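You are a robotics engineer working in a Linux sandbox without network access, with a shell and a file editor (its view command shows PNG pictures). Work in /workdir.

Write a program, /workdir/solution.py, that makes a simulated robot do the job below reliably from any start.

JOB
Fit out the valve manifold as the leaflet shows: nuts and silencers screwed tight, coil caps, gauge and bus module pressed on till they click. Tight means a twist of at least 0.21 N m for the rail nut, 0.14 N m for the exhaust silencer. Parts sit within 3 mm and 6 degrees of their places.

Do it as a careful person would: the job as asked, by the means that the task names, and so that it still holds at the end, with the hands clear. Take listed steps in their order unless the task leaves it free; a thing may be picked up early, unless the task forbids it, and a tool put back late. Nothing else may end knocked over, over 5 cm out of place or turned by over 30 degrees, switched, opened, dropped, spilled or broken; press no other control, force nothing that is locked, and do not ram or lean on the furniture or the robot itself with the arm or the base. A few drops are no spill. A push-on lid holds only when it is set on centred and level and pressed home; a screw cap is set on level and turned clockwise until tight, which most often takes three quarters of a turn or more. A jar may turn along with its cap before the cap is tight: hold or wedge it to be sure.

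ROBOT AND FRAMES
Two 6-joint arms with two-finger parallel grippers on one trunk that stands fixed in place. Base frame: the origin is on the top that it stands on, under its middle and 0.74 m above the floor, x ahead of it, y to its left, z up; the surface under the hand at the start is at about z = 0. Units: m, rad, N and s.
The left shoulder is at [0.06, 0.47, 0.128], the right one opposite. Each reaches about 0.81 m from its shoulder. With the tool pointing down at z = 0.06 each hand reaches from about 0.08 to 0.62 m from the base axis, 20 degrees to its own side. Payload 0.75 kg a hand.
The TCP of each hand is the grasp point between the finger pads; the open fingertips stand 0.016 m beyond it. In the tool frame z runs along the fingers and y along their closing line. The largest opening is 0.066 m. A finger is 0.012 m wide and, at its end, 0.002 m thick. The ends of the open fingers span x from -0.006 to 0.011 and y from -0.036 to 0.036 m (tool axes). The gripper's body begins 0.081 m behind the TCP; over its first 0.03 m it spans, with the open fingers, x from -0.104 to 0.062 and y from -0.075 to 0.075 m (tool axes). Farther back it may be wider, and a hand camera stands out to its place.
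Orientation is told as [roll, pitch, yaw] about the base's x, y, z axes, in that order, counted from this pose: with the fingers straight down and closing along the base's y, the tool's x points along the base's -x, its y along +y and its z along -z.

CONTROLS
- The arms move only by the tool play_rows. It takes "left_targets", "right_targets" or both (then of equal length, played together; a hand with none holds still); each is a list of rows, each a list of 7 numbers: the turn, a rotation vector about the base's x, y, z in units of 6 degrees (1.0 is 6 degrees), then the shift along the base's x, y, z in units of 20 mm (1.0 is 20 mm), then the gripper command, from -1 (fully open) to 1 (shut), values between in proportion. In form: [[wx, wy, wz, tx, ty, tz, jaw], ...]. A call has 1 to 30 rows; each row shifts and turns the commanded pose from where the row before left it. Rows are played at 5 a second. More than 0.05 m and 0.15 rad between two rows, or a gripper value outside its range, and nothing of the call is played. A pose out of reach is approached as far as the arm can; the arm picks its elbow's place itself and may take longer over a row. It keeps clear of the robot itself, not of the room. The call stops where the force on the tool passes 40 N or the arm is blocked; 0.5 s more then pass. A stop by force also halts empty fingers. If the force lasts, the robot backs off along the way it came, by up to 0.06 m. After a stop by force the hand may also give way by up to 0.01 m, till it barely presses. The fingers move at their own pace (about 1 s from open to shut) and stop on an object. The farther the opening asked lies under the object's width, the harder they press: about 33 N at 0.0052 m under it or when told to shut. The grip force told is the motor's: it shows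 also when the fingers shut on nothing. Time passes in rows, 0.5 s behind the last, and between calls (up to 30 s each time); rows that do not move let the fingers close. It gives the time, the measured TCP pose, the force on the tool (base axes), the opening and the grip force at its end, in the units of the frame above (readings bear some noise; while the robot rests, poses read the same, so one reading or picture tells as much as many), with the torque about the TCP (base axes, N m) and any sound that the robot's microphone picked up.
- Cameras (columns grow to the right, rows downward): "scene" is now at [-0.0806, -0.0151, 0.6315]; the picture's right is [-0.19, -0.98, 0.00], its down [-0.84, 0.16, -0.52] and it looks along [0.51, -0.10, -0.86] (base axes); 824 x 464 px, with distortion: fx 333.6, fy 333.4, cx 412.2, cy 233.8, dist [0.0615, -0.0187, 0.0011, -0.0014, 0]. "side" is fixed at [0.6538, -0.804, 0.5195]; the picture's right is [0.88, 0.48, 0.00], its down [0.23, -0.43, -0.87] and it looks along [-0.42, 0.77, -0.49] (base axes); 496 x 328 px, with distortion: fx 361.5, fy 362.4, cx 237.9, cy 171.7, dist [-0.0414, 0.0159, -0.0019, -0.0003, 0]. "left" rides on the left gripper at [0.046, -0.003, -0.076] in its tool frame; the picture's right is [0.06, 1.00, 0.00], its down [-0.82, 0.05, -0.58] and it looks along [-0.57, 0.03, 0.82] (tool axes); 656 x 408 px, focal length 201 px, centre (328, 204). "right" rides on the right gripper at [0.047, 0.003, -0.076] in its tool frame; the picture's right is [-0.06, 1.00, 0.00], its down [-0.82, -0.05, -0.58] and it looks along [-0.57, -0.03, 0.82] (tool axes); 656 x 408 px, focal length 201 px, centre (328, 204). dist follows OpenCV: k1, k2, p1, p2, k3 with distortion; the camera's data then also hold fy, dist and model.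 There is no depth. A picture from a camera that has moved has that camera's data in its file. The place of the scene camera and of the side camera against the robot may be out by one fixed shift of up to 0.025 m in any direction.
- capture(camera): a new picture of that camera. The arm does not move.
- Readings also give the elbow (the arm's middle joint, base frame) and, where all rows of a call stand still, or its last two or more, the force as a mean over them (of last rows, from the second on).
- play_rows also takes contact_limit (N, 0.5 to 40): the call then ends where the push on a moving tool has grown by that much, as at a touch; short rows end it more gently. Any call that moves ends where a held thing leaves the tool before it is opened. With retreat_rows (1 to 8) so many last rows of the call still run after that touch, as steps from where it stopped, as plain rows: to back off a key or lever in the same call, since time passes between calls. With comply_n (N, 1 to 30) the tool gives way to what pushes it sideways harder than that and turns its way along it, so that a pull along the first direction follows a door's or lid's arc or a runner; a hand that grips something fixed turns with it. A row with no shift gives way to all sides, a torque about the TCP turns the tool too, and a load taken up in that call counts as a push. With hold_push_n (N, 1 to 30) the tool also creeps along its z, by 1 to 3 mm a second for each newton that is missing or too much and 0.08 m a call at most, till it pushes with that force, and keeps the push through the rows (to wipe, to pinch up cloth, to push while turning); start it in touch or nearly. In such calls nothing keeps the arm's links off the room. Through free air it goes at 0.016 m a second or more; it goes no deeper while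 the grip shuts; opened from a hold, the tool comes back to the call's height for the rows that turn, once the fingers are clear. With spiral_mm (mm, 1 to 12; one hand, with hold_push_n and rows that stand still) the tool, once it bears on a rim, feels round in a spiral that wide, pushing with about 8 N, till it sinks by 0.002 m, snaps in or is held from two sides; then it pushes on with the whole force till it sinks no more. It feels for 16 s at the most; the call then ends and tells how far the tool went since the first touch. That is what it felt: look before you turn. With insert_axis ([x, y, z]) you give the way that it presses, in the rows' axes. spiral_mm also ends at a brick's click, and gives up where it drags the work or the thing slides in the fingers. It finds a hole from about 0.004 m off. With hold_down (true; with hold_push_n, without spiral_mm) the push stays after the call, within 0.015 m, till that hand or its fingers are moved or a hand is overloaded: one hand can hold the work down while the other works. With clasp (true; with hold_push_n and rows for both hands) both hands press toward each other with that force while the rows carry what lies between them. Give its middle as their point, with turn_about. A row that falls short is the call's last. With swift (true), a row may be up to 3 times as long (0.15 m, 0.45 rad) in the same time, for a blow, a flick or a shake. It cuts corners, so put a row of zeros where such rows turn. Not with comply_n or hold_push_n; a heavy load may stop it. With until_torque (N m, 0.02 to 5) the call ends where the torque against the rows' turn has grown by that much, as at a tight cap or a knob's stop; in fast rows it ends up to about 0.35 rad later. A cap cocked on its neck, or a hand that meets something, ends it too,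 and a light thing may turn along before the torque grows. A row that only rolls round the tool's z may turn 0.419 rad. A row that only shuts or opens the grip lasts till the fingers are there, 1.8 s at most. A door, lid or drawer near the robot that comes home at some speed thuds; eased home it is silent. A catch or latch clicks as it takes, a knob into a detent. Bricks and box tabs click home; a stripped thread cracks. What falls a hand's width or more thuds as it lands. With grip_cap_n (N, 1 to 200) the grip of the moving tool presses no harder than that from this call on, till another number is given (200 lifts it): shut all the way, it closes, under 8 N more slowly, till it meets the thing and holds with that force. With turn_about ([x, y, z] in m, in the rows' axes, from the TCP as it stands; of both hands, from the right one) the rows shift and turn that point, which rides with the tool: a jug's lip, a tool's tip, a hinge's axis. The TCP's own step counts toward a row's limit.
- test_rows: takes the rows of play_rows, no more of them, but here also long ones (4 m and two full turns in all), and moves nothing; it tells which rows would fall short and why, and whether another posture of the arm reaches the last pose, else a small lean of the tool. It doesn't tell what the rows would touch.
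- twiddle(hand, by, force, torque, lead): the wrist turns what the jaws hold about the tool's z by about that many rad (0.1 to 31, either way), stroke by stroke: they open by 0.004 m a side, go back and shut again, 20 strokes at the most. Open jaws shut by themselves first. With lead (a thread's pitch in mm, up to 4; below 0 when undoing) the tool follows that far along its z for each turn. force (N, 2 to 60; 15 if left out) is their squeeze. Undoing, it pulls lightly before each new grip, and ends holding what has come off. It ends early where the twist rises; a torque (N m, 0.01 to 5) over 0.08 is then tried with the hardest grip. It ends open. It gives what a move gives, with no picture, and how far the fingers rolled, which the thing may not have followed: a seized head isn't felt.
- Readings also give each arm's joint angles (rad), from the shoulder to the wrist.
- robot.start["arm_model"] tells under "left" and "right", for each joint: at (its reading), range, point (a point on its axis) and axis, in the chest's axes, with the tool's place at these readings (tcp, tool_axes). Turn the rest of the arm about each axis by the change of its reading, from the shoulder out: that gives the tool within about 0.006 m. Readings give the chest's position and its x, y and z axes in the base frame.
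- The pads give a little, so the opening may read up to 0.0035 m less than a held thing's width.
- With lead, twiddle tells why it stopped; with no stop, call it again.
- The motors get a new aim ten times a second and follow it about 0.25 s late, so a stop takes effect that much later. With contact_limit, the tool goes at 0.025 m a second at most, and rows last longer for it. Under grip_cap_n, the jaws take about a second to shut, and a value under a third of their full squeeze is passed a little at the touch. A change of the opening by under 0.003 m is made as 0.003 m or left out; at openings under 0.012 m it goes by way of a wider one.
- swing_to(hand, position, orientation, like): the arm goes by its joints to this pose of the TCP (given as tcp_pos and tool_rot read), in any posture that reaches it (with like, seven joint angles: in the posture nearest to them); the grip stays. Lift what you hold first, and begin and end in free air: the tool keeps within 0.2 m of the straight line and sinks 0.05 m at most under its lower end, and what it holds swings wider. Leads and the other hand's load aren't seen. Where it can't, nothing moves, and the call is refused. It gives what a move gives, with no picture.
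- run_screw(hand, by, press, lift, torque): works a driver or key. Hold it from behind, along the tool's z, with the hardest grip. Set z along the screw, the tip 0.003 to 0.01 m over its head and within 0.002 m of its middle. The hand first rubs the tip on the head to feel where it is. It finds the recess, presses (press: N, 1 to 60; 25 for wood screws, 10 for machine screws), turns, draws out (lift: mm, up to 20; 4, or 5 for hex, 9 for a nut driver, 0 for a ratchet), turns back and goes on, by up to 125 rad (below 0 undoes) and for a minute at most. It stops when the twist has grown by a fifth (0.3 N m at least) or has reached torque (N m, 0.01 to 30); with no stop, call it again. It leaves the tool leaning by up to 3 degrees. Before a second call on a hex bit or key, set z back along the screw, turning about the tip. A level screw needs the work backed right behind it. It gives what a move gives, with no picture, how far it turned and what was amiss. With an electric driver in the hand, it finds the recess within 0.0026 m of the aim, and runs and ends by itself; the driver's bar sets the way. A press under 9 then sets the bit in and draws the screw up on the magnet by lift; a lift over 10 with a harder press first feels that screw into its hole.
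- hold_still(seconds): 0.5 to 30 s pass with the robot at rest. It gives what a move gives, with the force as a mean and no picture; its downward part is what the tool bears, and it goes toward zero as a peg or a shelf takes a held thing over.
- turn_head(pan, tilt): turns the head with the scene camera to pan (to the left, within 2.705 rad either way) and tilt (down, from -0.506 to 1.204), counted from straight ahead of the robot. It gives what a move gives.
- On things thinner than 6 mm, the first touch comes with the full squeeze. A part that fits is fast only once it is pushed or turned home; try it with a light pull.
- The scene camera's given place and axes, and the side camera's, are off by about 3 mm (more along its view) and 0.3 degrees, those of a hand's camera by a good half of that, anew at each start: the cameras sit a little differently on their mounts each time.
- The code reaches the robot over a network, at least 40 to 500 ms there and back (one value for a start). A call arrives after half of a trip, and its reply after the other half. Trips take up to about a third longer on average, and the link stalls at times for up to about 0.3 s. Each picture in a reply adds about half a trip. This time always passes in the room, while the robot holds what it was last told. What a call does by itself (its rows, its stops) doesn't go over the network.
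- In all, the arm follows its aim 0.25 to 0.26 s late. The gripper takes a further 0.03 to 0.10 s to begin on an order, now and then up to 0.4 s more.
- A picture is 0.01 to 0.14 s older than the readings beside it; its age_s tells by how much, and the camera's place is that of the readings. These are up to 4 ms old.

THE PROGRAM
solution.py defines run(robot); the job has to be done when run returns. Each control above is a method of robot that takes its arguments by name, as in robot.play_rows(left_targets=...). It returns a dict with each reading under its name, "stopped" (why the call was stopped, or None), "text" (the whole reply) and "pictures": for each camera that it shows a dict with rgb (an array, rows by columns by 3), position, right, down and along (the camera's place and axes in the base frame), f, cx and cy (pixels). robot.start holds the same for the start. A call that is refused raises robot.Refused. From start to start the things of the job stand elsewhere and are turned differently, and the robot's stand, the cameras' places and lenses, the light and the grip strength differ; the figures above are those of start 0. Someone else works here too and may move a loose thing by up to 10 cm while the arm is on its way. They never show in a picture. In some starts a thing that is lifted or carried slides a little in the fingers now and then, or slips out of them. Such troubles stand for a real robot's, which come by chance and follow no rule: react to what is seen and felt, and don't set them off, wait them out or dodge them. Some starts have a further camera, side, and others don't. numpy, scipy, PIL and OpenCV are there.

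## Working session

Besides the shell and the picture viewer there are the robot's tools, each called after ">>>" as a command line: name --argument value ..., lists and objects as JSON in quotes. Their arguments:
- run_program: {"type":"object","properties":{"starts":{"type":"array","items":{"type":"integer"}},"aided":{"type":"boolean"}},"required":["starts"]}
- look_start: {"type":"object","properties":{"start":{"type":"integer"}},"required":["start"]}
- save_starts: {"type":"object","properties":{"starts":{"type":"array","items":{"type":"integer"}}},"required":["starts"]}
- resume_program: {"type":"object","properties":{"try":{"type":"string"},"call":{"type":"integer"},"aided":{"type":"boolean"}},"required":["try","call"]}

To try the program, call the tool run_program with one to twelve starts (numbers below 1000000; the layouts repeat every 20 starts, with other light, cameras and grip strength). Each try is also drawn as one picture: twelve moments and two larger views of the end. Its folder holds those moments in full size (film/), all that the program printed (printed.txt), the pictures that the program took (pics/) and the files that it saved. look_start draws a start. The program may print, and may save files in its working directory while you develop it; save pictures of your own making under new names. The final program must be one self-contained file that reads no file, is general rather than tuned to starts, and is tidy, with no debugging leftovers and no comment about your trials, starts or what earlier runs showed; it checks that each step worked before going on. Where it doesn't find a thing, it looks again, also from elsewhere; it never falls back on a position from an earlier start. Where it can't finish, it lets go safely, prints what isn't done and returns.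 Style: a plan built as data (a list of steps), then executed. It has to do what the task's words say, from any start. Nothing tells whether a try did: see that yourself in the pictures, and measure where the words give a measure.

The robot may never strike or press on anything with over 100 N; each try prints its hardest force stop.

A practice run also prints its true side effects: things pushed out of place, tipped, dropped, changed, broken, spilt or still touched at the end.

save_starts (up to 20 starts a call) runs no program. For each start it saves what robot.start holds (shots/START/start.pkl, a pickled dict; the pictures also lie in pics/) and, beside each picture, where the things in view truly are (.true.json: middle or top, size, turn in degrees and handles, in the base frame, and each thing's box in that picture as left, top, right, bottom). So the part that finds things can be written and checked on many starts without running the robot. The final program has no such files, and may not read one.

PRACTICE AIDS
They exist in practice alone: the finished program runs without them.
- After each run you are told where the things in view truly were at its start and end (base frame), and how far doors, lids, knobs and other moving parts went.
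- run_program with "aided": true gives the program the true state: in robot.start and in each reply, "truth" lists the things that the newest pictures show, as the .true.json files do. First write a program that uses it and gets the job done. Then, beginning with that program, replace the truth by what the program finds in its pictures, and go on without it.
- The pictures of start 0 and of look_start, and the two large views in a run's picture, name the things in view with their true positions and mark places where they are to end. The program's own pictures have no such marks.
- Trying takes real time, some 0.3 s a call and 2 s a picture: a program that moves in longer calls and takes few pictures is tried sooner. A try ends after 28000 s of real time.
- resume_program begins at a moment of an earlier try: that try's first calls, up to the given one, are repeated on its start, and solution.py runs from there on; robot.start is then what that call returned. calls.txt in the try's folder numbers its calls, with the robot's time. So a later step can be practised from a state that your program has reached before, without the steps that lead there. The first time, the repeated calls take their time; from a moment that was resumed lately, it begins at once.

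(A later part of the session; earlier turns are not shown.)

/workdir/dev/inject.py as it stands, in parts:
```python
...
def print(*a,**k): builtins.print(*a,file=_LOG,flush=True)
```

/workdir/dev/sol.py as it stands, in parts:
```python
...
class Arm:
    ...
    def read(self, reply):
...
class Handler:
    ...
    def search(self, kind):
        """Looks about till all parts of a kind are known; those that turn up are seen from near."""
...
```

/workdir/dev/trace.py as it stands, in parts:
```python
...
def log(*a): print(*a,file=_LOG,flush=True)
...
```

```bash
cd /workdir && ls runs | tail -15 && cat src/j_fitting.py
```

```text
025_start143
025_start144
025_start147
026_start120
026_start122
026_start123
026_start124
026_start125
026_start126
026_start128
026_start129
026_start131
026_start135
026_start137
026_start139


# ------------------------------------------------------------------------------------- fitting

class Fitter(Handler):
    """Carries out the steps of the plan; each raises Trouble unless it is seen or felt to work."""

    PUSHES = (6, 12, 17, 22, 26, 30)
    STROKE = 4.7
    WRIST_FRICTION = 0.08
    # For each thread: its pitch, and the twist that makes it tight.
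    THREADS = {NUT: (1.25 * MM, 0.21), SILENCER: (1.0 * MM, 0.14)}

    def __init__(self, robot):
        super().__init__(robot)
        self.fitted, self.clicks_before, self.tried = {}, {}, set()

    @property
    def clicks(self):
        return sum(arm.clicks for arm in self.arms)

    def confirm(self, seat, part):
        """Notes that a part sits in a seat, if it does."""
        part.fitted = part in self.bench.parts and self.bench.sits(seat, part.pose)
        self.fitted[seat] = part
        log('  confirm', seat.name, part.fitted, off(part.pose, self.bench.goal(seat)))  # DEV
        if not part.fitted:
            del self.fitted[seat]
            raise Trouble(f"the {seat.kind.name} does not sit right on {seat.name}")

    def look_into(self, seat):
        """Looks whether an earlier try has left a part in a seat after all."""
        bench, known = self.bench, self.bench.parts
        part = Part(seat.kind, raised(bench.goal(seat), seat.rest), bench.CLOSE)
        picture = self.view(part.middle)
        bench.parts = [other for other in known if other.kind is not seat.kind
                       or norm(other.middle - part.middle) > 0.02] + [part]
        if picture and bench.locate(picture, part, leeway(1, 1)) and bench.sits(seat, part.pose):
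            self.confirm(seat, part)
        else:
            bench.parts = known
        self.tried.remove(seat)

    def set_on(self, seat):
        """Fetches a part and puts it in its seat, with a push if it is one that clicks."""
        if seat in self.tried:
            self.look_into(seat)
        for _ in range(6):
            if seat in self.fitted:
                return
            part, grasp = self.choose(seat)
            grasp = self.pick(part, grasp)
            arm, arrived = grasp.arm, grasp.seat.name == seat.name
            if arrived:
                self.tried.add(seat)
            self.insert(arm, grasp.seat)
            if arrived and seat in self.clicks_before and self.push(arm, seat):
                part.pose = self.bench.goal(grasp.seat)
                self.withdraw(arm, grasp.drop_opening)
            else:
                self.let_go(arm, grasp.drop_opening)
            if arrived:
                self.confirm(seat, part)
        raise Trouble(f"the {seat.kind.name} can't be turned the right way")

    def clicked(self, seat):
        return self.clicks > self.clicks_before[seat]

    def push(self, arm, seat):
        """Pushes down, harder and harder; tells whether the part in a seat clicks."""
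        T = raised(arm.tool, -1.5 * MM)
        for force in self.PUSHES:
            if self.clicked(seat) or not arm.follow([T], free=False, push=force):
                break
            log('   pushed', force)  # DEV
        return self.clicked(seat)

    def upright_over(self, seat, height):
        """The arm that best reaches a seat from straight above, and its tool's pose there."""
        T = raised(self.bench.goal(seat), height) @ pose(rot_z(90 * DEG) @ DOWNWARD)
        return min(self.arms, key=lambda arm: norm(T[:3, 3] - arm.shoulder)), T

    def press_on(self, seat):
        """Puts a part on and presses it till it clicks, if need be with the shut fingertips."""
        self.clicks_before.setdefault(seat, self.clicks)
        if seat not in self.fitted:
            self.set_on(seat)
        if self.clicked(seat):
            return
        top = 1 - cast([(seat.kind.shape, np.eye(4))], UP, -UP[None])[0][0] + FINGERTIP
        arm, T = self.upright_over(seat, top)
        T = arm.eased(T, FINGERTIP)
        self.travel(arm, arm.eased(raised(T, 0.03)))
        arm.set_jaw(0)
        self.bench.look(arm)
        for height in (12, 7, 4):
            arm.move(raised(T, height * MM))
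        arm.move(raised(T, -MM), free=False)
        self.push(arm, seat)
        self.withdraw(arm, 0)
        if not self.clicked(seat):
            self.inspect(seat)
            raise Trouble(f"the {seat.kind.name} does not click")

    def height_on(self, seat, arm):
        """Looks how far a screwed part still is from the end of its thread."""
        part = self.fitted[seat]
        if not self.bench.locate(self.bench.look(arm), part, leeway(0, (0.2, 0.2, 2))):
            self.withdraw(arm, arm.jaw)
            self.inspect(seat)
            raise Trouble(f"the {seat.kind.name} can't be made out")
        return part.pose[2, 3] - self.bench.goal(seat)[2, 3]

    def strokes(self, seat):
        """Grips a screwed part anew for one stroke after another; yields the arm and the turn left."""
        (*_, level), _, width, _ = seat.kind.grips[0]
        part, opening = self.fitted[seat], (width + 10) * MM
        height = part.pose[2, 3] - self.bench.goal(seat)[2, 3]
        part.pose = raised(self.bench.goal(seat), height)
        arm, _ = self.upright_over(seat, 0)

        def gripping():
            T = self.upright_over(seat, height + (level + 8) * MM)[1]
            return T @ pose(rot_z(-self.STROKE / 2 - arm.joints_for(T)[5]))

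        self.travel(arm, arm.eased(raised(gripping(), 0.035)))
        arm.set_jaw(opening)
        height = self.height_on(seat, arm)
        arm.settle(raised(gripping(), 0.026), 1.5 * MM)
        arm.move(raised(gripping(), 2 * MM), 0.01)
        for _ in range(16):
            height = self.height_on(seat, arm)
            arm.settle(gripping(), 0.6 * MM)
            log('  grip', 'height %.2f' % (height / MM), off(arm.tool, gripping()))  # DEV
            arm.set_jaw(0)
            arm.follow([raised(arm.tool, -0.5 * MM)], free=False, push=3 * (height > seat.rest - MM))
            yield arm, opening, 2 * np.pi * height / self.THREADS[seat.kind][0]
            arm.relax()
            arm.set_jaw(opening)
            arm.roll(-self.STROKE / 2 - arm.joints[5])
        self.withdraw(arm, opening)
        raise Trouble(f"the {seat.kind.name} does not get tight")

    def run_down(self, seat):
        """Screws a nut down to just short of the rail, which it would lever up if it bore alone."""
        for arm, opening, left in self.strokes(seat):
            turn = min(left - 5, self.STROKE)
            if turn < 0.5 or not arm.roll(turn, until_torque=0.15) and left < 8 or turn < self.STROKE:
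                self.withdraw(arm, opening)
                return

    def tighten(self, seat):
        """Screws a part down till it has twice withstood the twist that makes it tight."""
        stiff = 0
        for arm, opening, left in self.strokes(seat):
            if not stiff:
                turn, step = (self.STROKE, 0.4) if left > self.STROKE + 4 else (3.5, 0.12)
                if arm.roll(turn, step, until_torque=0.15):
                    continue
            stiff = stiff + 1 if self.withstands(arm, self.THREADS[seat.kind][1]) else 0
            if stiff >= 2 and left < 9:
                self.withdraw(arm, opening)
                return

    def withstands(self, arm, torque):
        """Turns on little by little; tells whether the twist gets over a torque and stays there."""
        twists = [0, 0]
        for _ in range(8):
            arm.roll(0.07)
            twists.append(arm.twist - self.WRIST_FRICTION)
            if np.mean(twists[-3:]) > torque:
                return True
        return False

    def inspect(self, *seats):
        """Looks whether the parts still sit in their seats."""
        bench, picture = self.bench, None
        for seat in sorted(seats, key=lambda seat: seat.place[0, 3]):
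            part = self.fitted[seat]
            if (picture is None or norm(part.middle - picture.pose[:3, 3]) > 0.2
                    or exposure(picture, seat.kind.shape, part.pose, bench.placed(but=part)) < 0.7):
                picture = self.view(part.middle)
            if picture and not bench.locate(picture, part, leeway(1.5, 2)):
                bench.check(picture, part)
            self.confirm(seat, part)
```

```bash
cd /workdir && cat src/k_plan.py && cat dev/tr.sh dev/st.sh dev/f.sh
```

```text
# ------------------------------------------------------------------------------------ the plan

def seat_for(kind, name, at, level, entry, rest=0):
    place = shift(*np.r_[at, DECK + level] * MM)
    return Seat(name, kind, place, entry * MM, rest * MM, dial=kind is GAUGE)


LINE_UP = (BLUE_VALVE, GREEN_VALVE, BLUE_VALVE, PLATE, GREEN_VALVE, BLUE_VALVE)
STATION_SEATS = [seat_for(kind, f"station {k + 1}", STATIONS[k], 0, 7)
                 for k, kind in enumerate(LINE_UP)]
RAIL_SEAT = seat_for(RAIL, "the studs", np.mean(STUDS, axis=0), 34, 24)
NUT_SEATS = [seat_for(NUT, f"stud {k + 1}", at, 46, 12, 8.3) for k, at in enumerate(STUDS)]
SILENCER_SEATS = [seat_for(SILENCER, f"exhaust {k + 1}", at, -9, 9, 3.7)
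                  for k, at in enumerate(PORTS[1:])]
PRESSED_SEATS = [seat_for(BUS_MODULE, "the connector", np.add(CONNECTOR, (-1.1, -0.2)), 0, 7.7, 3),
                 seat_for(GAUGE, "the gauge port", PORTS[0], -8, 8.5, 1),
                 *(seat_for(CAP, f"coil {k + 1}", (x, y + 15), 29, 8, 1)
                   for k, (x, y) in enumerate(STATIONS) if LINE_UP[k] is not PLATE)]

# Each step is an action followed by the seats that it concerns.
PLAN = [
    (Fitter.get_bearings,),
    *((Fitter.set_on, seat) for seat in STATION_SEATS),
    (Fitter.inspect, *STATION_SEATS),
    (Fitter.set_on, RAIL_SEAT),
    (Fitter.set_on, NUT_SEATS[0]),
    (Fitter.run_down, NUT_SEATS[0]),
    (Fitter.set_on, NUT_SEATS[1]),
    (Fitter.tighten, NUT_SEATS[1]),
    (Fitter.tighten, NUT_SEATS[0]),
    *((action, seat) for seat in SILENCER_SEATS for action in (Fitter.set_on, Fitter.tighten)),
    *((Fitter.press_on, seat) for seat in PRESSED_SEATS),
]
TRIES = 10


def describe(step):
    action, *seats = step
    return " ".join([action.__name__.replace("_", " "),
                     ", ".join(f"{seat.kind.name} ({seat.name})" for seat in seats)]).strip()


def attempt(fitter, action, *seats):
    """Frees the hands if need be and carries out an action; tells whether it worked."""
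    log('=====', describe((action, *seats)))  # DEV
    try:
        fitter.recover()
        action(fitter, *seats)
        return True
    except (Trouble, fitter.robot.Refused) as trouble:
        print(f"{describe((action, *seats[:1]))}: {trouble}")
        log('TROUBLE', trouble)  # DEV
        return False


def run(robot):
    robot = Spy(robot)  # DEV
    fitter, done, tries = Fitter(robot), [], Counter()
    while len(done) < len(PLAN):
        step = next(step for step in PLAN if step not in done)
        tries[step] += 1
        if tries[step] > TRIES:
            break
        if attempt(fitter, *step):
            done.append(step)
        done = [step for step in done if all(seat in fitter.fitted for seat in step[1:])]
    any(attempt(fitter, Fitter.stand_clear) for _ in range(3))
    undone = [step for step in PLAN if step not in done]
    undone = undone[:2]  # DEV
    print("Not done: " + "; ".join(map(describe, undone)) if undone else "The manifold is fitted out.")
#!/bin/bash
# tr.sh RUN : compact trouble summary per start
for d in /workdir/runs/$1*; do echo "-- ${d##*_}: $(awk '/^[0-9]+\.[0-9] /{t=$1} /^TROUBLE/{s=$0; sub(/TROUBLE (the )?/,"",s); printf "%s@%d|", s, t} END{printf " end %d", t}' $d/log.txt | sed -E 's/slipped out of the fingers/SLIP/g; s/was found that can be gripped/found/g; s/ is not where it was/ gone/g; s/fingers missed the/missed/g; s/(clamp|coil|exhaust|blanking) //g; s/ module//g; s/ has shifted too far in the fingers/ shifted/g') $(tail -1 $d/printed.txt 2>/dev/null | cut -c1-60)"; done
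#!/bin/bash
# st.sh START 'step pattern' nth(first) count [include-regex] : show parts of a step's log
d=$(ls -d /workdir/runs/*_start$1 | tail -1)
awk -v p="$2" -v a=$3 -v n=$4 '/=====/{on=0; if(index($0,p)){c++; on=(c>=a&&c<a+n)}} on' $d/log.txt | grep -E "${5:-.}" | sed -E 's/ +/ /g; s/\[ /[/g; s/ cpu [0-9]+//; s/stops so far.*//' | cut -c1-${6:-130}
f () 
{ 
    dev/st.sh $1 "$2" $3 $4 "found|check $5|TROUBLE|choose|lowered|locate $5|confirm|stopped|pic [0-9]" 130 | sed -E 's/ moved \[[^]]*\]//; s/ r\[.*t\[[^]]*\]//; s/([0-9])\.[0-9]?([] ])/\1\2/g; s/(coil cap|gauge|bus module) //; s/ None//' | awk '/pic [0-9]/{p=$2; next} /check.*d=0\.[3-9]/{next} {print p, $0}'
}
```

```bash
cd /workdir && dev/tr.sh 026; for s in 128 120; do echo "== $s"; dev/st.sh $s 'run down' 1 1 'grip|roll|stopped|TROUBLE' 150 | head -40; dev/st.sh $s 'tighten rail nut (stud 2)' 1 1 'grip|stopped|TROUBLE' 150 | head -50; done
```

```text
-- start120: missed green valve@239| end 1238 The manifold is fitted out.
-- start122: missed silencer@795| end 1475 The manifold is fitted out.
-- start123: green valve SLIP@224|cap gone@1120|cap gone@1325| end 1403 The manifold is fitted out.
-- start124: rail nut gone@510|gauge shifted@1087| end 1352 The manifold is fitted out.
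-- start125:  end 1240 The manifold is fitted out.
-- start126:  end 1321 The manifold is fitted out.
-- start128: rail nut does not get tight@816|rail nut does not get tight@953|rail nut does not get tight@1083|rail nut does not get tight@1218|rail nut does not get tight@1352|rail nut does not get tight@1483|rail nut does not get tight@1627|rail nut does not get tight@1767|rail nut does not get tight@1928|rail nut does not get tight@2073| end 2080 Not done: tighten rail nut (stud 2); tighten rail nut (stud 
-- start129: blue valve gone@148|gauge can't be turned the right way@1219| end 1527 The manifold is fitted out.
-- start131: rail nut does not get tight@969|rail nut does not get tight@1197|rail nut does not get tight@1399|rail nut does not get tight@1589|rail nut does not get tight@1765|rail nut does not get tight@1949|rail nut does not get tight@2166|rail nut does not get tight@2384|rail nut does not get tight@2604|rail nut does not get tight@2818| end 2825 Not done: tighten rail nut (stud 2); tighten rail nut (stud 
-- start135: green valve SLIP@114|plate gone@317|rail nut gone@722| end 1552 The manifold is fitted out.
-- start137: plate gone@199|missed gauge@1142|right arm was stopped on its way@1150|right arm was stopped on its way@1153|right arm was stopped on its way@1155|right arm was stopped on its way@1157|right arm was stopped on its way@1159|right arm was stopped on its way@1162|right arm was stopped on its way@1164|right arm was stopped on its way@1166|right arm was stopped on its way@1168| end 1176 Not done: press on gauge (the gauge port); press on coil cap
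-- start139: green valve SLIP@263|rail SLIP@437| end 1676 The manifold is fitted out.
== 128
 grip height 8.67 r[0.1 0.1 0.1] t[-0.2 -0.2 -0.2]
 grip height 7.82 r[0.1 0.1 0. ] t[-0.1 -0.1 0.4]
 grip height 6.96 r[0.1 0.1 0. ] t[0.3 0.4 -0. ]
 grip height 6.11 r[-0.1 -0.2 0.7] t[-0.1 -0.4 0.6]
 grip height 4.91 r[0.1 -0.1 -0.1] t[0. -0.1 -0.6]
 grip height 4.24 r[0.1 0.2 -0.1] t[0.5 0.3 0.1]
 grip height 3.30 r[0.1 0.2 0.1] t[-0.2 -0.2 0.1]
 grip height 2.48 r[0.4 0.1 0.7] t[0.1 0.3 -0.6]
 grip height 1.67 r[0. -0.1 -0.2] t[0.3 -0.2 0.4]
591.2 l n9 until_torque=0.15 [299.9 23.1 94. ] F [-4. 8. -0.] Mz -0.23 op 26.0/34 stopped in row 9 (left hand): the torque grew by the amount asked; t
 grip height 8.32 r[-0. -0. 0.2] t[0.1 0.3 0.6]
 grip height 7.73 r[0.1 0.2 0.4] t[-0.2 -0.1 1. ]
 grip height 6.25 r[0.1 0.4 0.4] t[0.2 0.4 0.7]
 grip height 5.24 r[0.1 0.6 0.1] t[0.3 0.3 0.3]
 grip height 4.56 r[0. -0.1 0.1] t[0.1 -0.1 0. ]
697.2 r n12 until_torque=0.15 [302.2 -221.1 97.2] F [-0. 0. 1.] Mz -0.24 op 26.0/32 stopped in row 10 (right hand): the torque grew by the amount aske
 grip height 3.63 r[-0.5 -0. -0. ] t[0.1 -0.1 -0.8]
712.6 r n12 until_torque=0.15 [302.1 -220.8 97.1] F [-1. -1. -0.] Mz -0.15 op 26.0/33 stopped in row 5 (right hand): the torque grew by the amount ask
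 grip height 3.38 r[-0.7 0.3 -0.2] t[0.2 -0. -1. ]
725.9 r n12 until_torque=0.15 [302.4 -220.9 97.3] F [-0. 0. -0.] Mz -0.14 op 26.0/33 stopped in row 3 (right hand): the torque grew by the amount aske
 grip height 3.31 r[-0. -0.1 -0.1] t[0. -0.2 0.6]
 grip height 3.59 r[0.1 -0.1 -0.1] t[-0.2 -0.1 -0.1]
 grip height 3.37 r[-0.1 0.4 -0. ] t[0.5 -0. -0.6]
 grip height 3.25 r[0.1 -0. -0. ] t[-0.2 -0.3 -0.5]
 grip height 3.18 r[0. 0.1 -0.1] t[-0.3 -0.2 -0.4]
 grip height 3.26 r[0. 0.3 -0.4] t[0. -0.2 -0.4]
 grip height 3.30 r[0. 0.3 0.1] t[-0.1 -0.2 -0.3]
 grip height 3.34 r[0.1 0.3 0.1] t[-0.1 -0.1 -0.2]
 grip height 3.13 r[0. 0.4 -0.1] t[-0.4 -0.2 -0.5]
TROUBLE the rail nut does not get tight
== 120
 grip height 9.72 r[-0.2 -0.1 0. ] t[0.3 -0.3 0.9]
 grip height 7.46 r[-0.1 -0. 0. ] t[-0.2 0.3 -0.8]
 grip height 6.43 r[0.2 0.1 0.1] t[0.6 -0.7 -2. ]
 grip height 5.46 r[0. -0. 0.1] t[0.2 -0. -0.4]
 grip height 4.48 r[0. -0.1 0.1] t[-0.3 -0.3 0.2]
 grip height 3.75 r[0. -0.1 0.7] t[-0.3 0.3 0.5]
 grip height 2.46 r[0. -0.1 0.1] t[-0.3 -0.2 0.5]
 grip height 1.99 r[0.1 -0.1 0.4] t[-0.4 -0.4 0.8]
 grip height 0.82 r[0.1 -0. 0.5] t[-0.2 -0.3 0.2]
 grip height 8.92 r[0. 0.1 0.1] t[-0.1 0.1 -0.7]
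 grip height 7.80 r[0.1 -0. -0.2] t[0.3 0.1 0.2]
 grip height 6.94 r[0.2 0.1 0.8] t[0.2 -0.3 0.1]
 grip height 6.02 r[0. 0.3 0.4] t[0.5 0.1 -0.3]
 grip height 4.97 r[0.2 0.5 0.4] t[0. -0.3 -0.5]
 grip height 4.13 r[-0. 0.5 0.4] t[-0.1 0.4 -1. ]
 grip height 3.22 r[0.2 0.7 0.3] t[0.2 0.2 -1.1]
 grip height 2.25 r[-0. 0.1 0. ] t[-0.5 0. 0.9]
 grip height 1.39 r[0. 0.1 0.1] t[0.3 -0.2 -0.3]
695.3 r n30 until_torque=0.15 [301.1 -219.8 95.1] F [1. 1. 1.] Mz -0.21 op 26.0/27 stopped in row 7 (right hand): the torque grew by the amount asked;
 grip height 1.26 r[-0.1 0.4 0.1] t[0.3 -0. -0.4]
```

```bash
cd /workdir && dev/st.sh 128 'run down' 1 1 '.' 170 | tail -24;  dev/st.sh 128 'set on clamp rail' 1 1 'confirm|locate|lowered' 170 | tail -5; echo; dev/st.sh 131 'run down' 1 1 'grip|stopped|TROUBLE' 150; dev/st.sh 131 'set on clamp rail' 1 1 'confirm|locate|lowered' 170 | tail -5; dev/st.sh 131 'tighten rail nut (stud 2)' 1 1 'grip|stopped|TROUBLE' 150; grep -h confirm runs/026_start128/log.txt | head -16
```

```text
572.0 l n1 [298.7 22.7 95.6] F [-3. 2. -2.] Mz -0.06 op 37.6/0
575.0 l n12 [299.3 23. 96.2] F [-4. 7. -4.] Mz -0.03 op 37.6/0
 hand sup 0.97 ext 128 innov [0.1 -0. 0.2] [-0.4 0.2 -0.1] sd [2.9 3.6 2.9]
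 pic 91
 locate rail nut 0.93 r[0. 0. 0.] t[0.1 0.2 -0.8] ([0.302, 0.022, 0.083], -128.0, 0, [0.075, 0.091])
 grip height 2.48 r[0.4 0.1 0.7] t[0.1 0.3 -0.6]
576.3 l n1 [299.4 22.5 96.3] F [8. -12. 3.] Mz 0.00 op 26.4/33
577.3 l n2 [299.4 22.5 96.3] F [-1. 1. 1.] Mz -0.03 op 26.4/33
580.3 l n12 until_torque=0.15 [300.1 22.9 95.3] F [-1. 4. -0.] Mz 0.05 op 26.0/33
581.1 l n0 [300.1 22.9 95.3] F [6. -13. 6.] Mz -0.05 op 26.0/33
582.2 l n1 [300.6 22.2 95.3] F [6. -12. 2.] Mz 0.00 op 38.0/0
585.3 l n12 [299.7 22.7 95.5] F [-2. 5. -4.] Mz -0.05 op 38.0/0
 hand sup 0.96 ext 127 innov [0.1 -0. 0.2] [-0.3 -0.2 -0.2] sd [3. 3.7 2.9]
 pic 92
 locate rail nut 0.92 r[0. 0. 0.] t[-0.3 -0.2 -0.8] ([0.302, 0.022, 0.082], -34.0, 0, [0.074, 0.09])
586.4 l n0 [299.7 22.7 94.4] F [-9. 19. -4.] Mz -0.01 op 38.0/0
 grip height 1.67 r[0. -0.1 -0.2] t[0.3 -0.2 0.4]
587.4 l n1 [299.5 22.8 94.3] F [-10. 18. 1.] Mz 0.00 op 26.0/33
588.4 l n2 [299.6 22.8 94.3] F [1. -3. 5.] Mz 0.03 op 26.0/33
591.2 l n9 until_torque=0.15 [299.9 23.1 94. ] F [-4. 8. -0.] Mz -0.23 op 26.0/34 stopped in row 9 (left hand): the torque grew by the amount asked; the commanded pose is
592.0 l n0 [299.9 23.2 93.9] F [-9. 16. -7.] Mz 0.00 op 26.0/32
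593.0 l n1 [299.7 23.5 94. ] F [-4. 8. -4.] Mz 0.01 op 38.0/0
594.2 l n3 [299.4 23.7 114.9] F [-1. 1. -7.] Mz 0.05 op 38.0/0
595.1 l n0 [299.6 23.6 140.5] F [-1. 2. -8.] Mz 0.00 op 38.0/0
 lowered clamp rail True r[-0.2 0.1 0.3] t[0.4 -0.1 0.6] ([0.302, -0.099, 0.068], 90.0, 0, [0.062, 0.074])
 locate clamp rail 0.69 r[0.7 -0.1 -0.3] t[0.8 -0.2 -0.3] ([0.302, -0.1, 0.068], 90.0, 0, [0.062, 0.074])
 confirm the studs True r[0.5 0. -0. ] t[1.2 -0.2 0.3]

 grip height 8.26 r[0. -0.1 -0.1] t[0.2 0.2 -1. ]
 grip height 7.58 r[0. -0. 0.1] t[-0. 0.1 -0.3]
 grip height 6.37 r[0.3 0.1 0.6] t[-0.2 -0.2 -0.4]
 grip height 5.65 r[-0.1 -0.1 -0. ] t[-0.3 -0. 0.6]
 grip height 4.82 r[0.1 0.1 0.5] t[0.1 0.3 -0.5]
 grip height 3.79 r[-0.1 -0.1 -0.2] t[0.5 -0.2 -0.2]
 grip height 2.85 r[0. -0. 0.2] t[0.1 0.5 0. ]
 grip height 2.05 r[0.1 -0. -0. ] t[-0.2 0.2 0.4]
 grip height 1.64 r[0.1 -0. 0. ] t[0.7 -0.2 1.2]
654.5 l n9 until_torque=0.15 [301.8 25. 92.8] F [4. -6. 3.] Mz -0.24 op 26.1/28 stopped in row 9 (left hand): the torque grew by the amount asked; the
 lowered clamp rail True r[0.1 0.2 -0. ] t[0.4 0.6 0.2] ([0.302, -0.099, 0.068], -90.0, 0, [0.062, 0.074])
 locate clamp rail 0.92 r[0.6 0.3 -0. ] t[1. -0.1 -0. ] ([0.302, -0.099, 0.068], -90.0, 0, [0.062, 0.074])
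 confirm the studs True r[0.7 0.5 -0.1] t[1.4 0.5 0.2]
 grip height 8.60 r[-0.1 -0.1 -0.1] t[0.1 -0.1 -0.1]
 grip height 7.92 r[-0.1 -0.1 0.7] t[0.1 -0.1 0.8]
 grip height 6.77 r[0. -0. -0.1] t[0.4 0. 0.2]
 grip height 5.95 r[0.1 -0. -0.2] t[-0.4 -0.3 0.6]
 grip height 4.96 r[0.1 -0.1 -0.1] t[0.1 -0.2 -0.6]
803.8 r n12 until_torque=0.15 [302.2 -220.8 98.2] F [-3. -4. -1.] Mz -0.19 op 26.1/28 stopped in row 6 (right hand): the torque grew by the amount ask
 grip height 4.39 r[-0.3 0.3 -0.3] t[-0.2 -0. -1.1]
820.3 r n12 until_torque=0.15 [302. -220. 98.3] F [-2. -2. -0.] Mz -0.14 op 27.0/28 stopped in row 4 (right hand): the torque grew by the amount asked
 grip height 4.27 r[-0.2 -0. -0.1] t[0.1 -0.5 0.5]
837.2 r n12 until_torque=0.15 [302.7 -221.3 95.8] F [-2. -2. -4.] Mz -0.22 op 26.1/28 stopped in row 4 (right hand): the torque grew by the amount ask
 grip height 4.16 r[0.1 0.1 -0.5] t[0.1 -0.2 -0.9]
854.0 r n12 until_torque=0.15 [302.8 -220.9 98.5] F [-1. -3. -1.] Mz -0.09 op 26.4/28 stopped in row 3 (right hand): the torque grew by the amount ask
 grip height 3.93 r[-0.1 -0.1 -0.2] t[-0.2 -0.1 1.2]
 grip height 3.68 r[-0.1 -0.1 -0.2] t[-0.4 0.1 -0.1]
 grip height 3.55 r[-0. 0.2 0.3] t[0.3 -0. -0.5]
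 grip height 3.40 r[-0. -0.2 -0.2] t[-0.5 -0. 0.5]
 grip height 3.71 r[0.1 -0. -0.2] t[0.3 0.2 0.2]
918.2 r n12 until_torque=0.15 [303. -220.5 95.8] F [-2. -2. -1.] Mz -0.15 op 26.1/28 stopped in row 2 (right hand): the torque grew by the amount aske
 grip height 3.62 r[-0.1 0.1 -0.2] t[-0.3 -0.1 0.6]
 grip height 3.41 r[-0. 0.2 0.2] t[-0.3 -0.1 0.4]
945.0 r n12 until_torque=0.15 [308. -220.5 95.9] F [6. 2. -2.] Mz -0.28 op 25.5/28 stopped in row 2 (right hand): the torque grew by the amount asked;
 grip height 3.61 r[0.1 -0. -0.1] t[0.2 0.2 -0.3]
TROUBLE the rail nut does not get tight
  confirm station 1 True r[-0.7 -0.6 -0.1] t[ 1.  -0.3 -1.5]
  confirm station 2 True r[ 0.1  0.6 -0.4] t[-0.7 -0.  -1. ]
  confirm station 3 True r[-0.5  0.6 -0. ] t[-0.5 -0.3 -1.1]
  confirm station 4 True r[0.2 0.2 0.3] t[ 0.7  0.4 -1.6]
  confirm station 5 True r[ 0.5 -0.  -0.4] t[ 0.   0.6 -1.7]
  confirm station 6 True r[-0.3  0.2 -0.2] t[-0.5 -0.3 -1.1]
  confirm station 1 True r[ 0.2  0.6 -0.4] t[-1.   0.3 -1.3]
  confirm station 2 True r[ 0.4  0.6 -0.3] t[-1.   0.3 -1.4]
  confirm station 3 True r[ 0.7 -0.2 -0.2] t[-0.2  0.7 -1.3]
  confirm station 4 True r[-0.3  0.2  0.4] t[-0.4  0.4 -1.4]
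  confirm station 5 True r[-0.9  0.  -0.4] t[-0.2 -0.5 -0.3]
  confirm station 6 True r[0.  0.2 0.9] t[ 0.6  0.2 -2.3]
  confirm the studs True r[ 0.5  0.  -0. ] t[ 1.2 -0.2  0.3]
  confirm stud 1 True r[  0.5  -0.2 -59.4] t[ 0.1 -0.1  9.3]
  confirm stud 2 True r[-0.3  0.3 42.1] t[ 0.  -0.2  8. ]
```

```bash
cd /workdir && cat > dev/t61.py <<'E'
import re,glob,sys
for d in sorted(glob.glob('runs/02[016]_*')):
    txt=open(d+'/log.txt').read()
    out=[]
    for name in ('run down rail nut','tighten rail nut (stud 2)','tighten rail nut (stud 1)'):
        parts=txt.split('===== '+name)
        if len(parts)<2: continue
        seg=parts[1].split('=====')[0]
        z=None;seq=[]
        for l in seg.splitlines():
            m=re.search(r'locate rail nut.*\[(0\.\d+), 0\.\d+\]\)',l)
            if m: z=round(float(m.group(1))*1000)-74
            m=re.search(r'grip height (\S+)',l)
            if m: seq.append((float(m.group(1)),z))
        if not seq: continue
        out.append(''.join(str(z) if z is not None and z>=0 else '-' for h,z in seq)+' b%.1f e%.1f'%(sum(h-(z or 0) for h,z in seq)/len(seq), seq[-1][0]))
    print(d[5:],' | '.join(out))
E
python dev/t61.py
```

```text
020_start20 776543210 b0.8 e0.8 | 7765432100 b0.9 e0.5 | 00 b1.1 e0.7
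020_start21 77654321 b0.5 e1.5 | 7765432100 b0.8 e0.5 | 10 b0.6 e0.7
020_start22 776543210 b1.1 e1.6 | 776543211 b1.0 e1.8 | 00 b0.9 e0.8
020_start23 77654321 b0.1 e1.1
020_start24 77654321 b0.6 e1.8 | 7765432100 b0.9 e0.8 | 00 b0.9 e0.7
020_start26 77654321 b0.6 e1.8 | 7765432100 b0.8 e0.6 | 000 b0.7 e0.6
020_start28 776543210 b0.9 e0.9
020_start51 776543210 b1.0 e1.1 | 7765432100 b1.1 e1.1 | 00 b1.1 e0.9
021_start27 77654321 b0.6 e1.7 | 7765432100 b1.1 e0.9 | 00 b0.9 e0.9
021_start29 77654321 b0.6 e1.9 | 7765432100 b0.7 e0.7 | 00 b0.8 e0.8
021_start30 77654321 b0.4 e1.8 | 7765432100 b0.9 e0.7 | 000 b0.4 e0.2
021_start33 77654321 b0.5 e1.6 | 7765432100 b0.8 e0.8 | 00 b0.9 e0.7
021_start34 77654321 b0.8 e1.9 | 7765432100 b1.0 e1.0 | 000 b1.1 e0.8
021_start36 776543210 b0.8 e1.2 | 7765432100 b0.7 e0.7 | 00 b0.7 e0.8
021_start37 77654321 b0.7 e1.7 | 7765432100 b1.1 e1.0 | 00 b1.0 e0.9
021_start39 77654321 b0.5 e1.3 | 7765432100 b1.4 e1.2 | 10 b0.5 e0.6
021_start55 776543210 b1.0 e1.2 | 7765432100 b1.1 e1.1 | 00 b0.9 e0.9
021_start81 77654321 b0.6 e1.7 | 7765432100 b1.0 e0.8 | 000 b0.7 e0.7
021_start92 77654321 b0.3 e1.4 | 7765432100 b0.9 e0.9 | 10 b0.4 e0.2
021_start98 77654321 b0.6 e1.5 | 7765432100 b1.2 e1.3 | 00 b1.2 e1.1
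026_start120 776543210 b0.8 e0.8 | 7765432100 b1.2 e1.3 | 00 b0.6 e0.4
026_start122 77654321 b0.8 e1.9 | 7765432100 b1.2 e1.1 | 000 b1.0 e0.7
026_start123 77654321 b0.2 e1.2 | 7765432100 b1.4 e1.1 | 100 b0.3 e0.4
026_start124 776543210 b1.0 e1.2 | 7765432100 b0.9 e1.1 | 00 b0.9 e1.0
026_start125 77654321 b0.8 e1.8 | 7765432100 b1.2 e1.1 | 00 b0.9 e1.0
026_start126 77654321 b0.6 e1.6 | 7765432100 b0.9 e0.9 | 000 b0.9 e0.4
026_start128 776543210 b1.2 e1.7 | 7765433333222222 b0.8 e3.1
026_start129 776543210 b0.8 e0.7 | 7765432100 b1.1 e1.0 | 00 b0.7 e0.6
026_start131 776543210 b0.9 e1.6 | 7765433332222222 b1.3 e3.6
026_start135 776543210 b0.8 e0.9 | 7765432100 b1.1 e1.1 | 000 b0.8 e1.0
026_start137 776543210 b0.9 e1.0 | 7765432100 b0.9 e0.9 | 00 b1.1 e1.3
026_start139 77654321 b0.6 e1.9 | 776543210000 b1.1 e0.8 | 00 b0.7 e0.4
```

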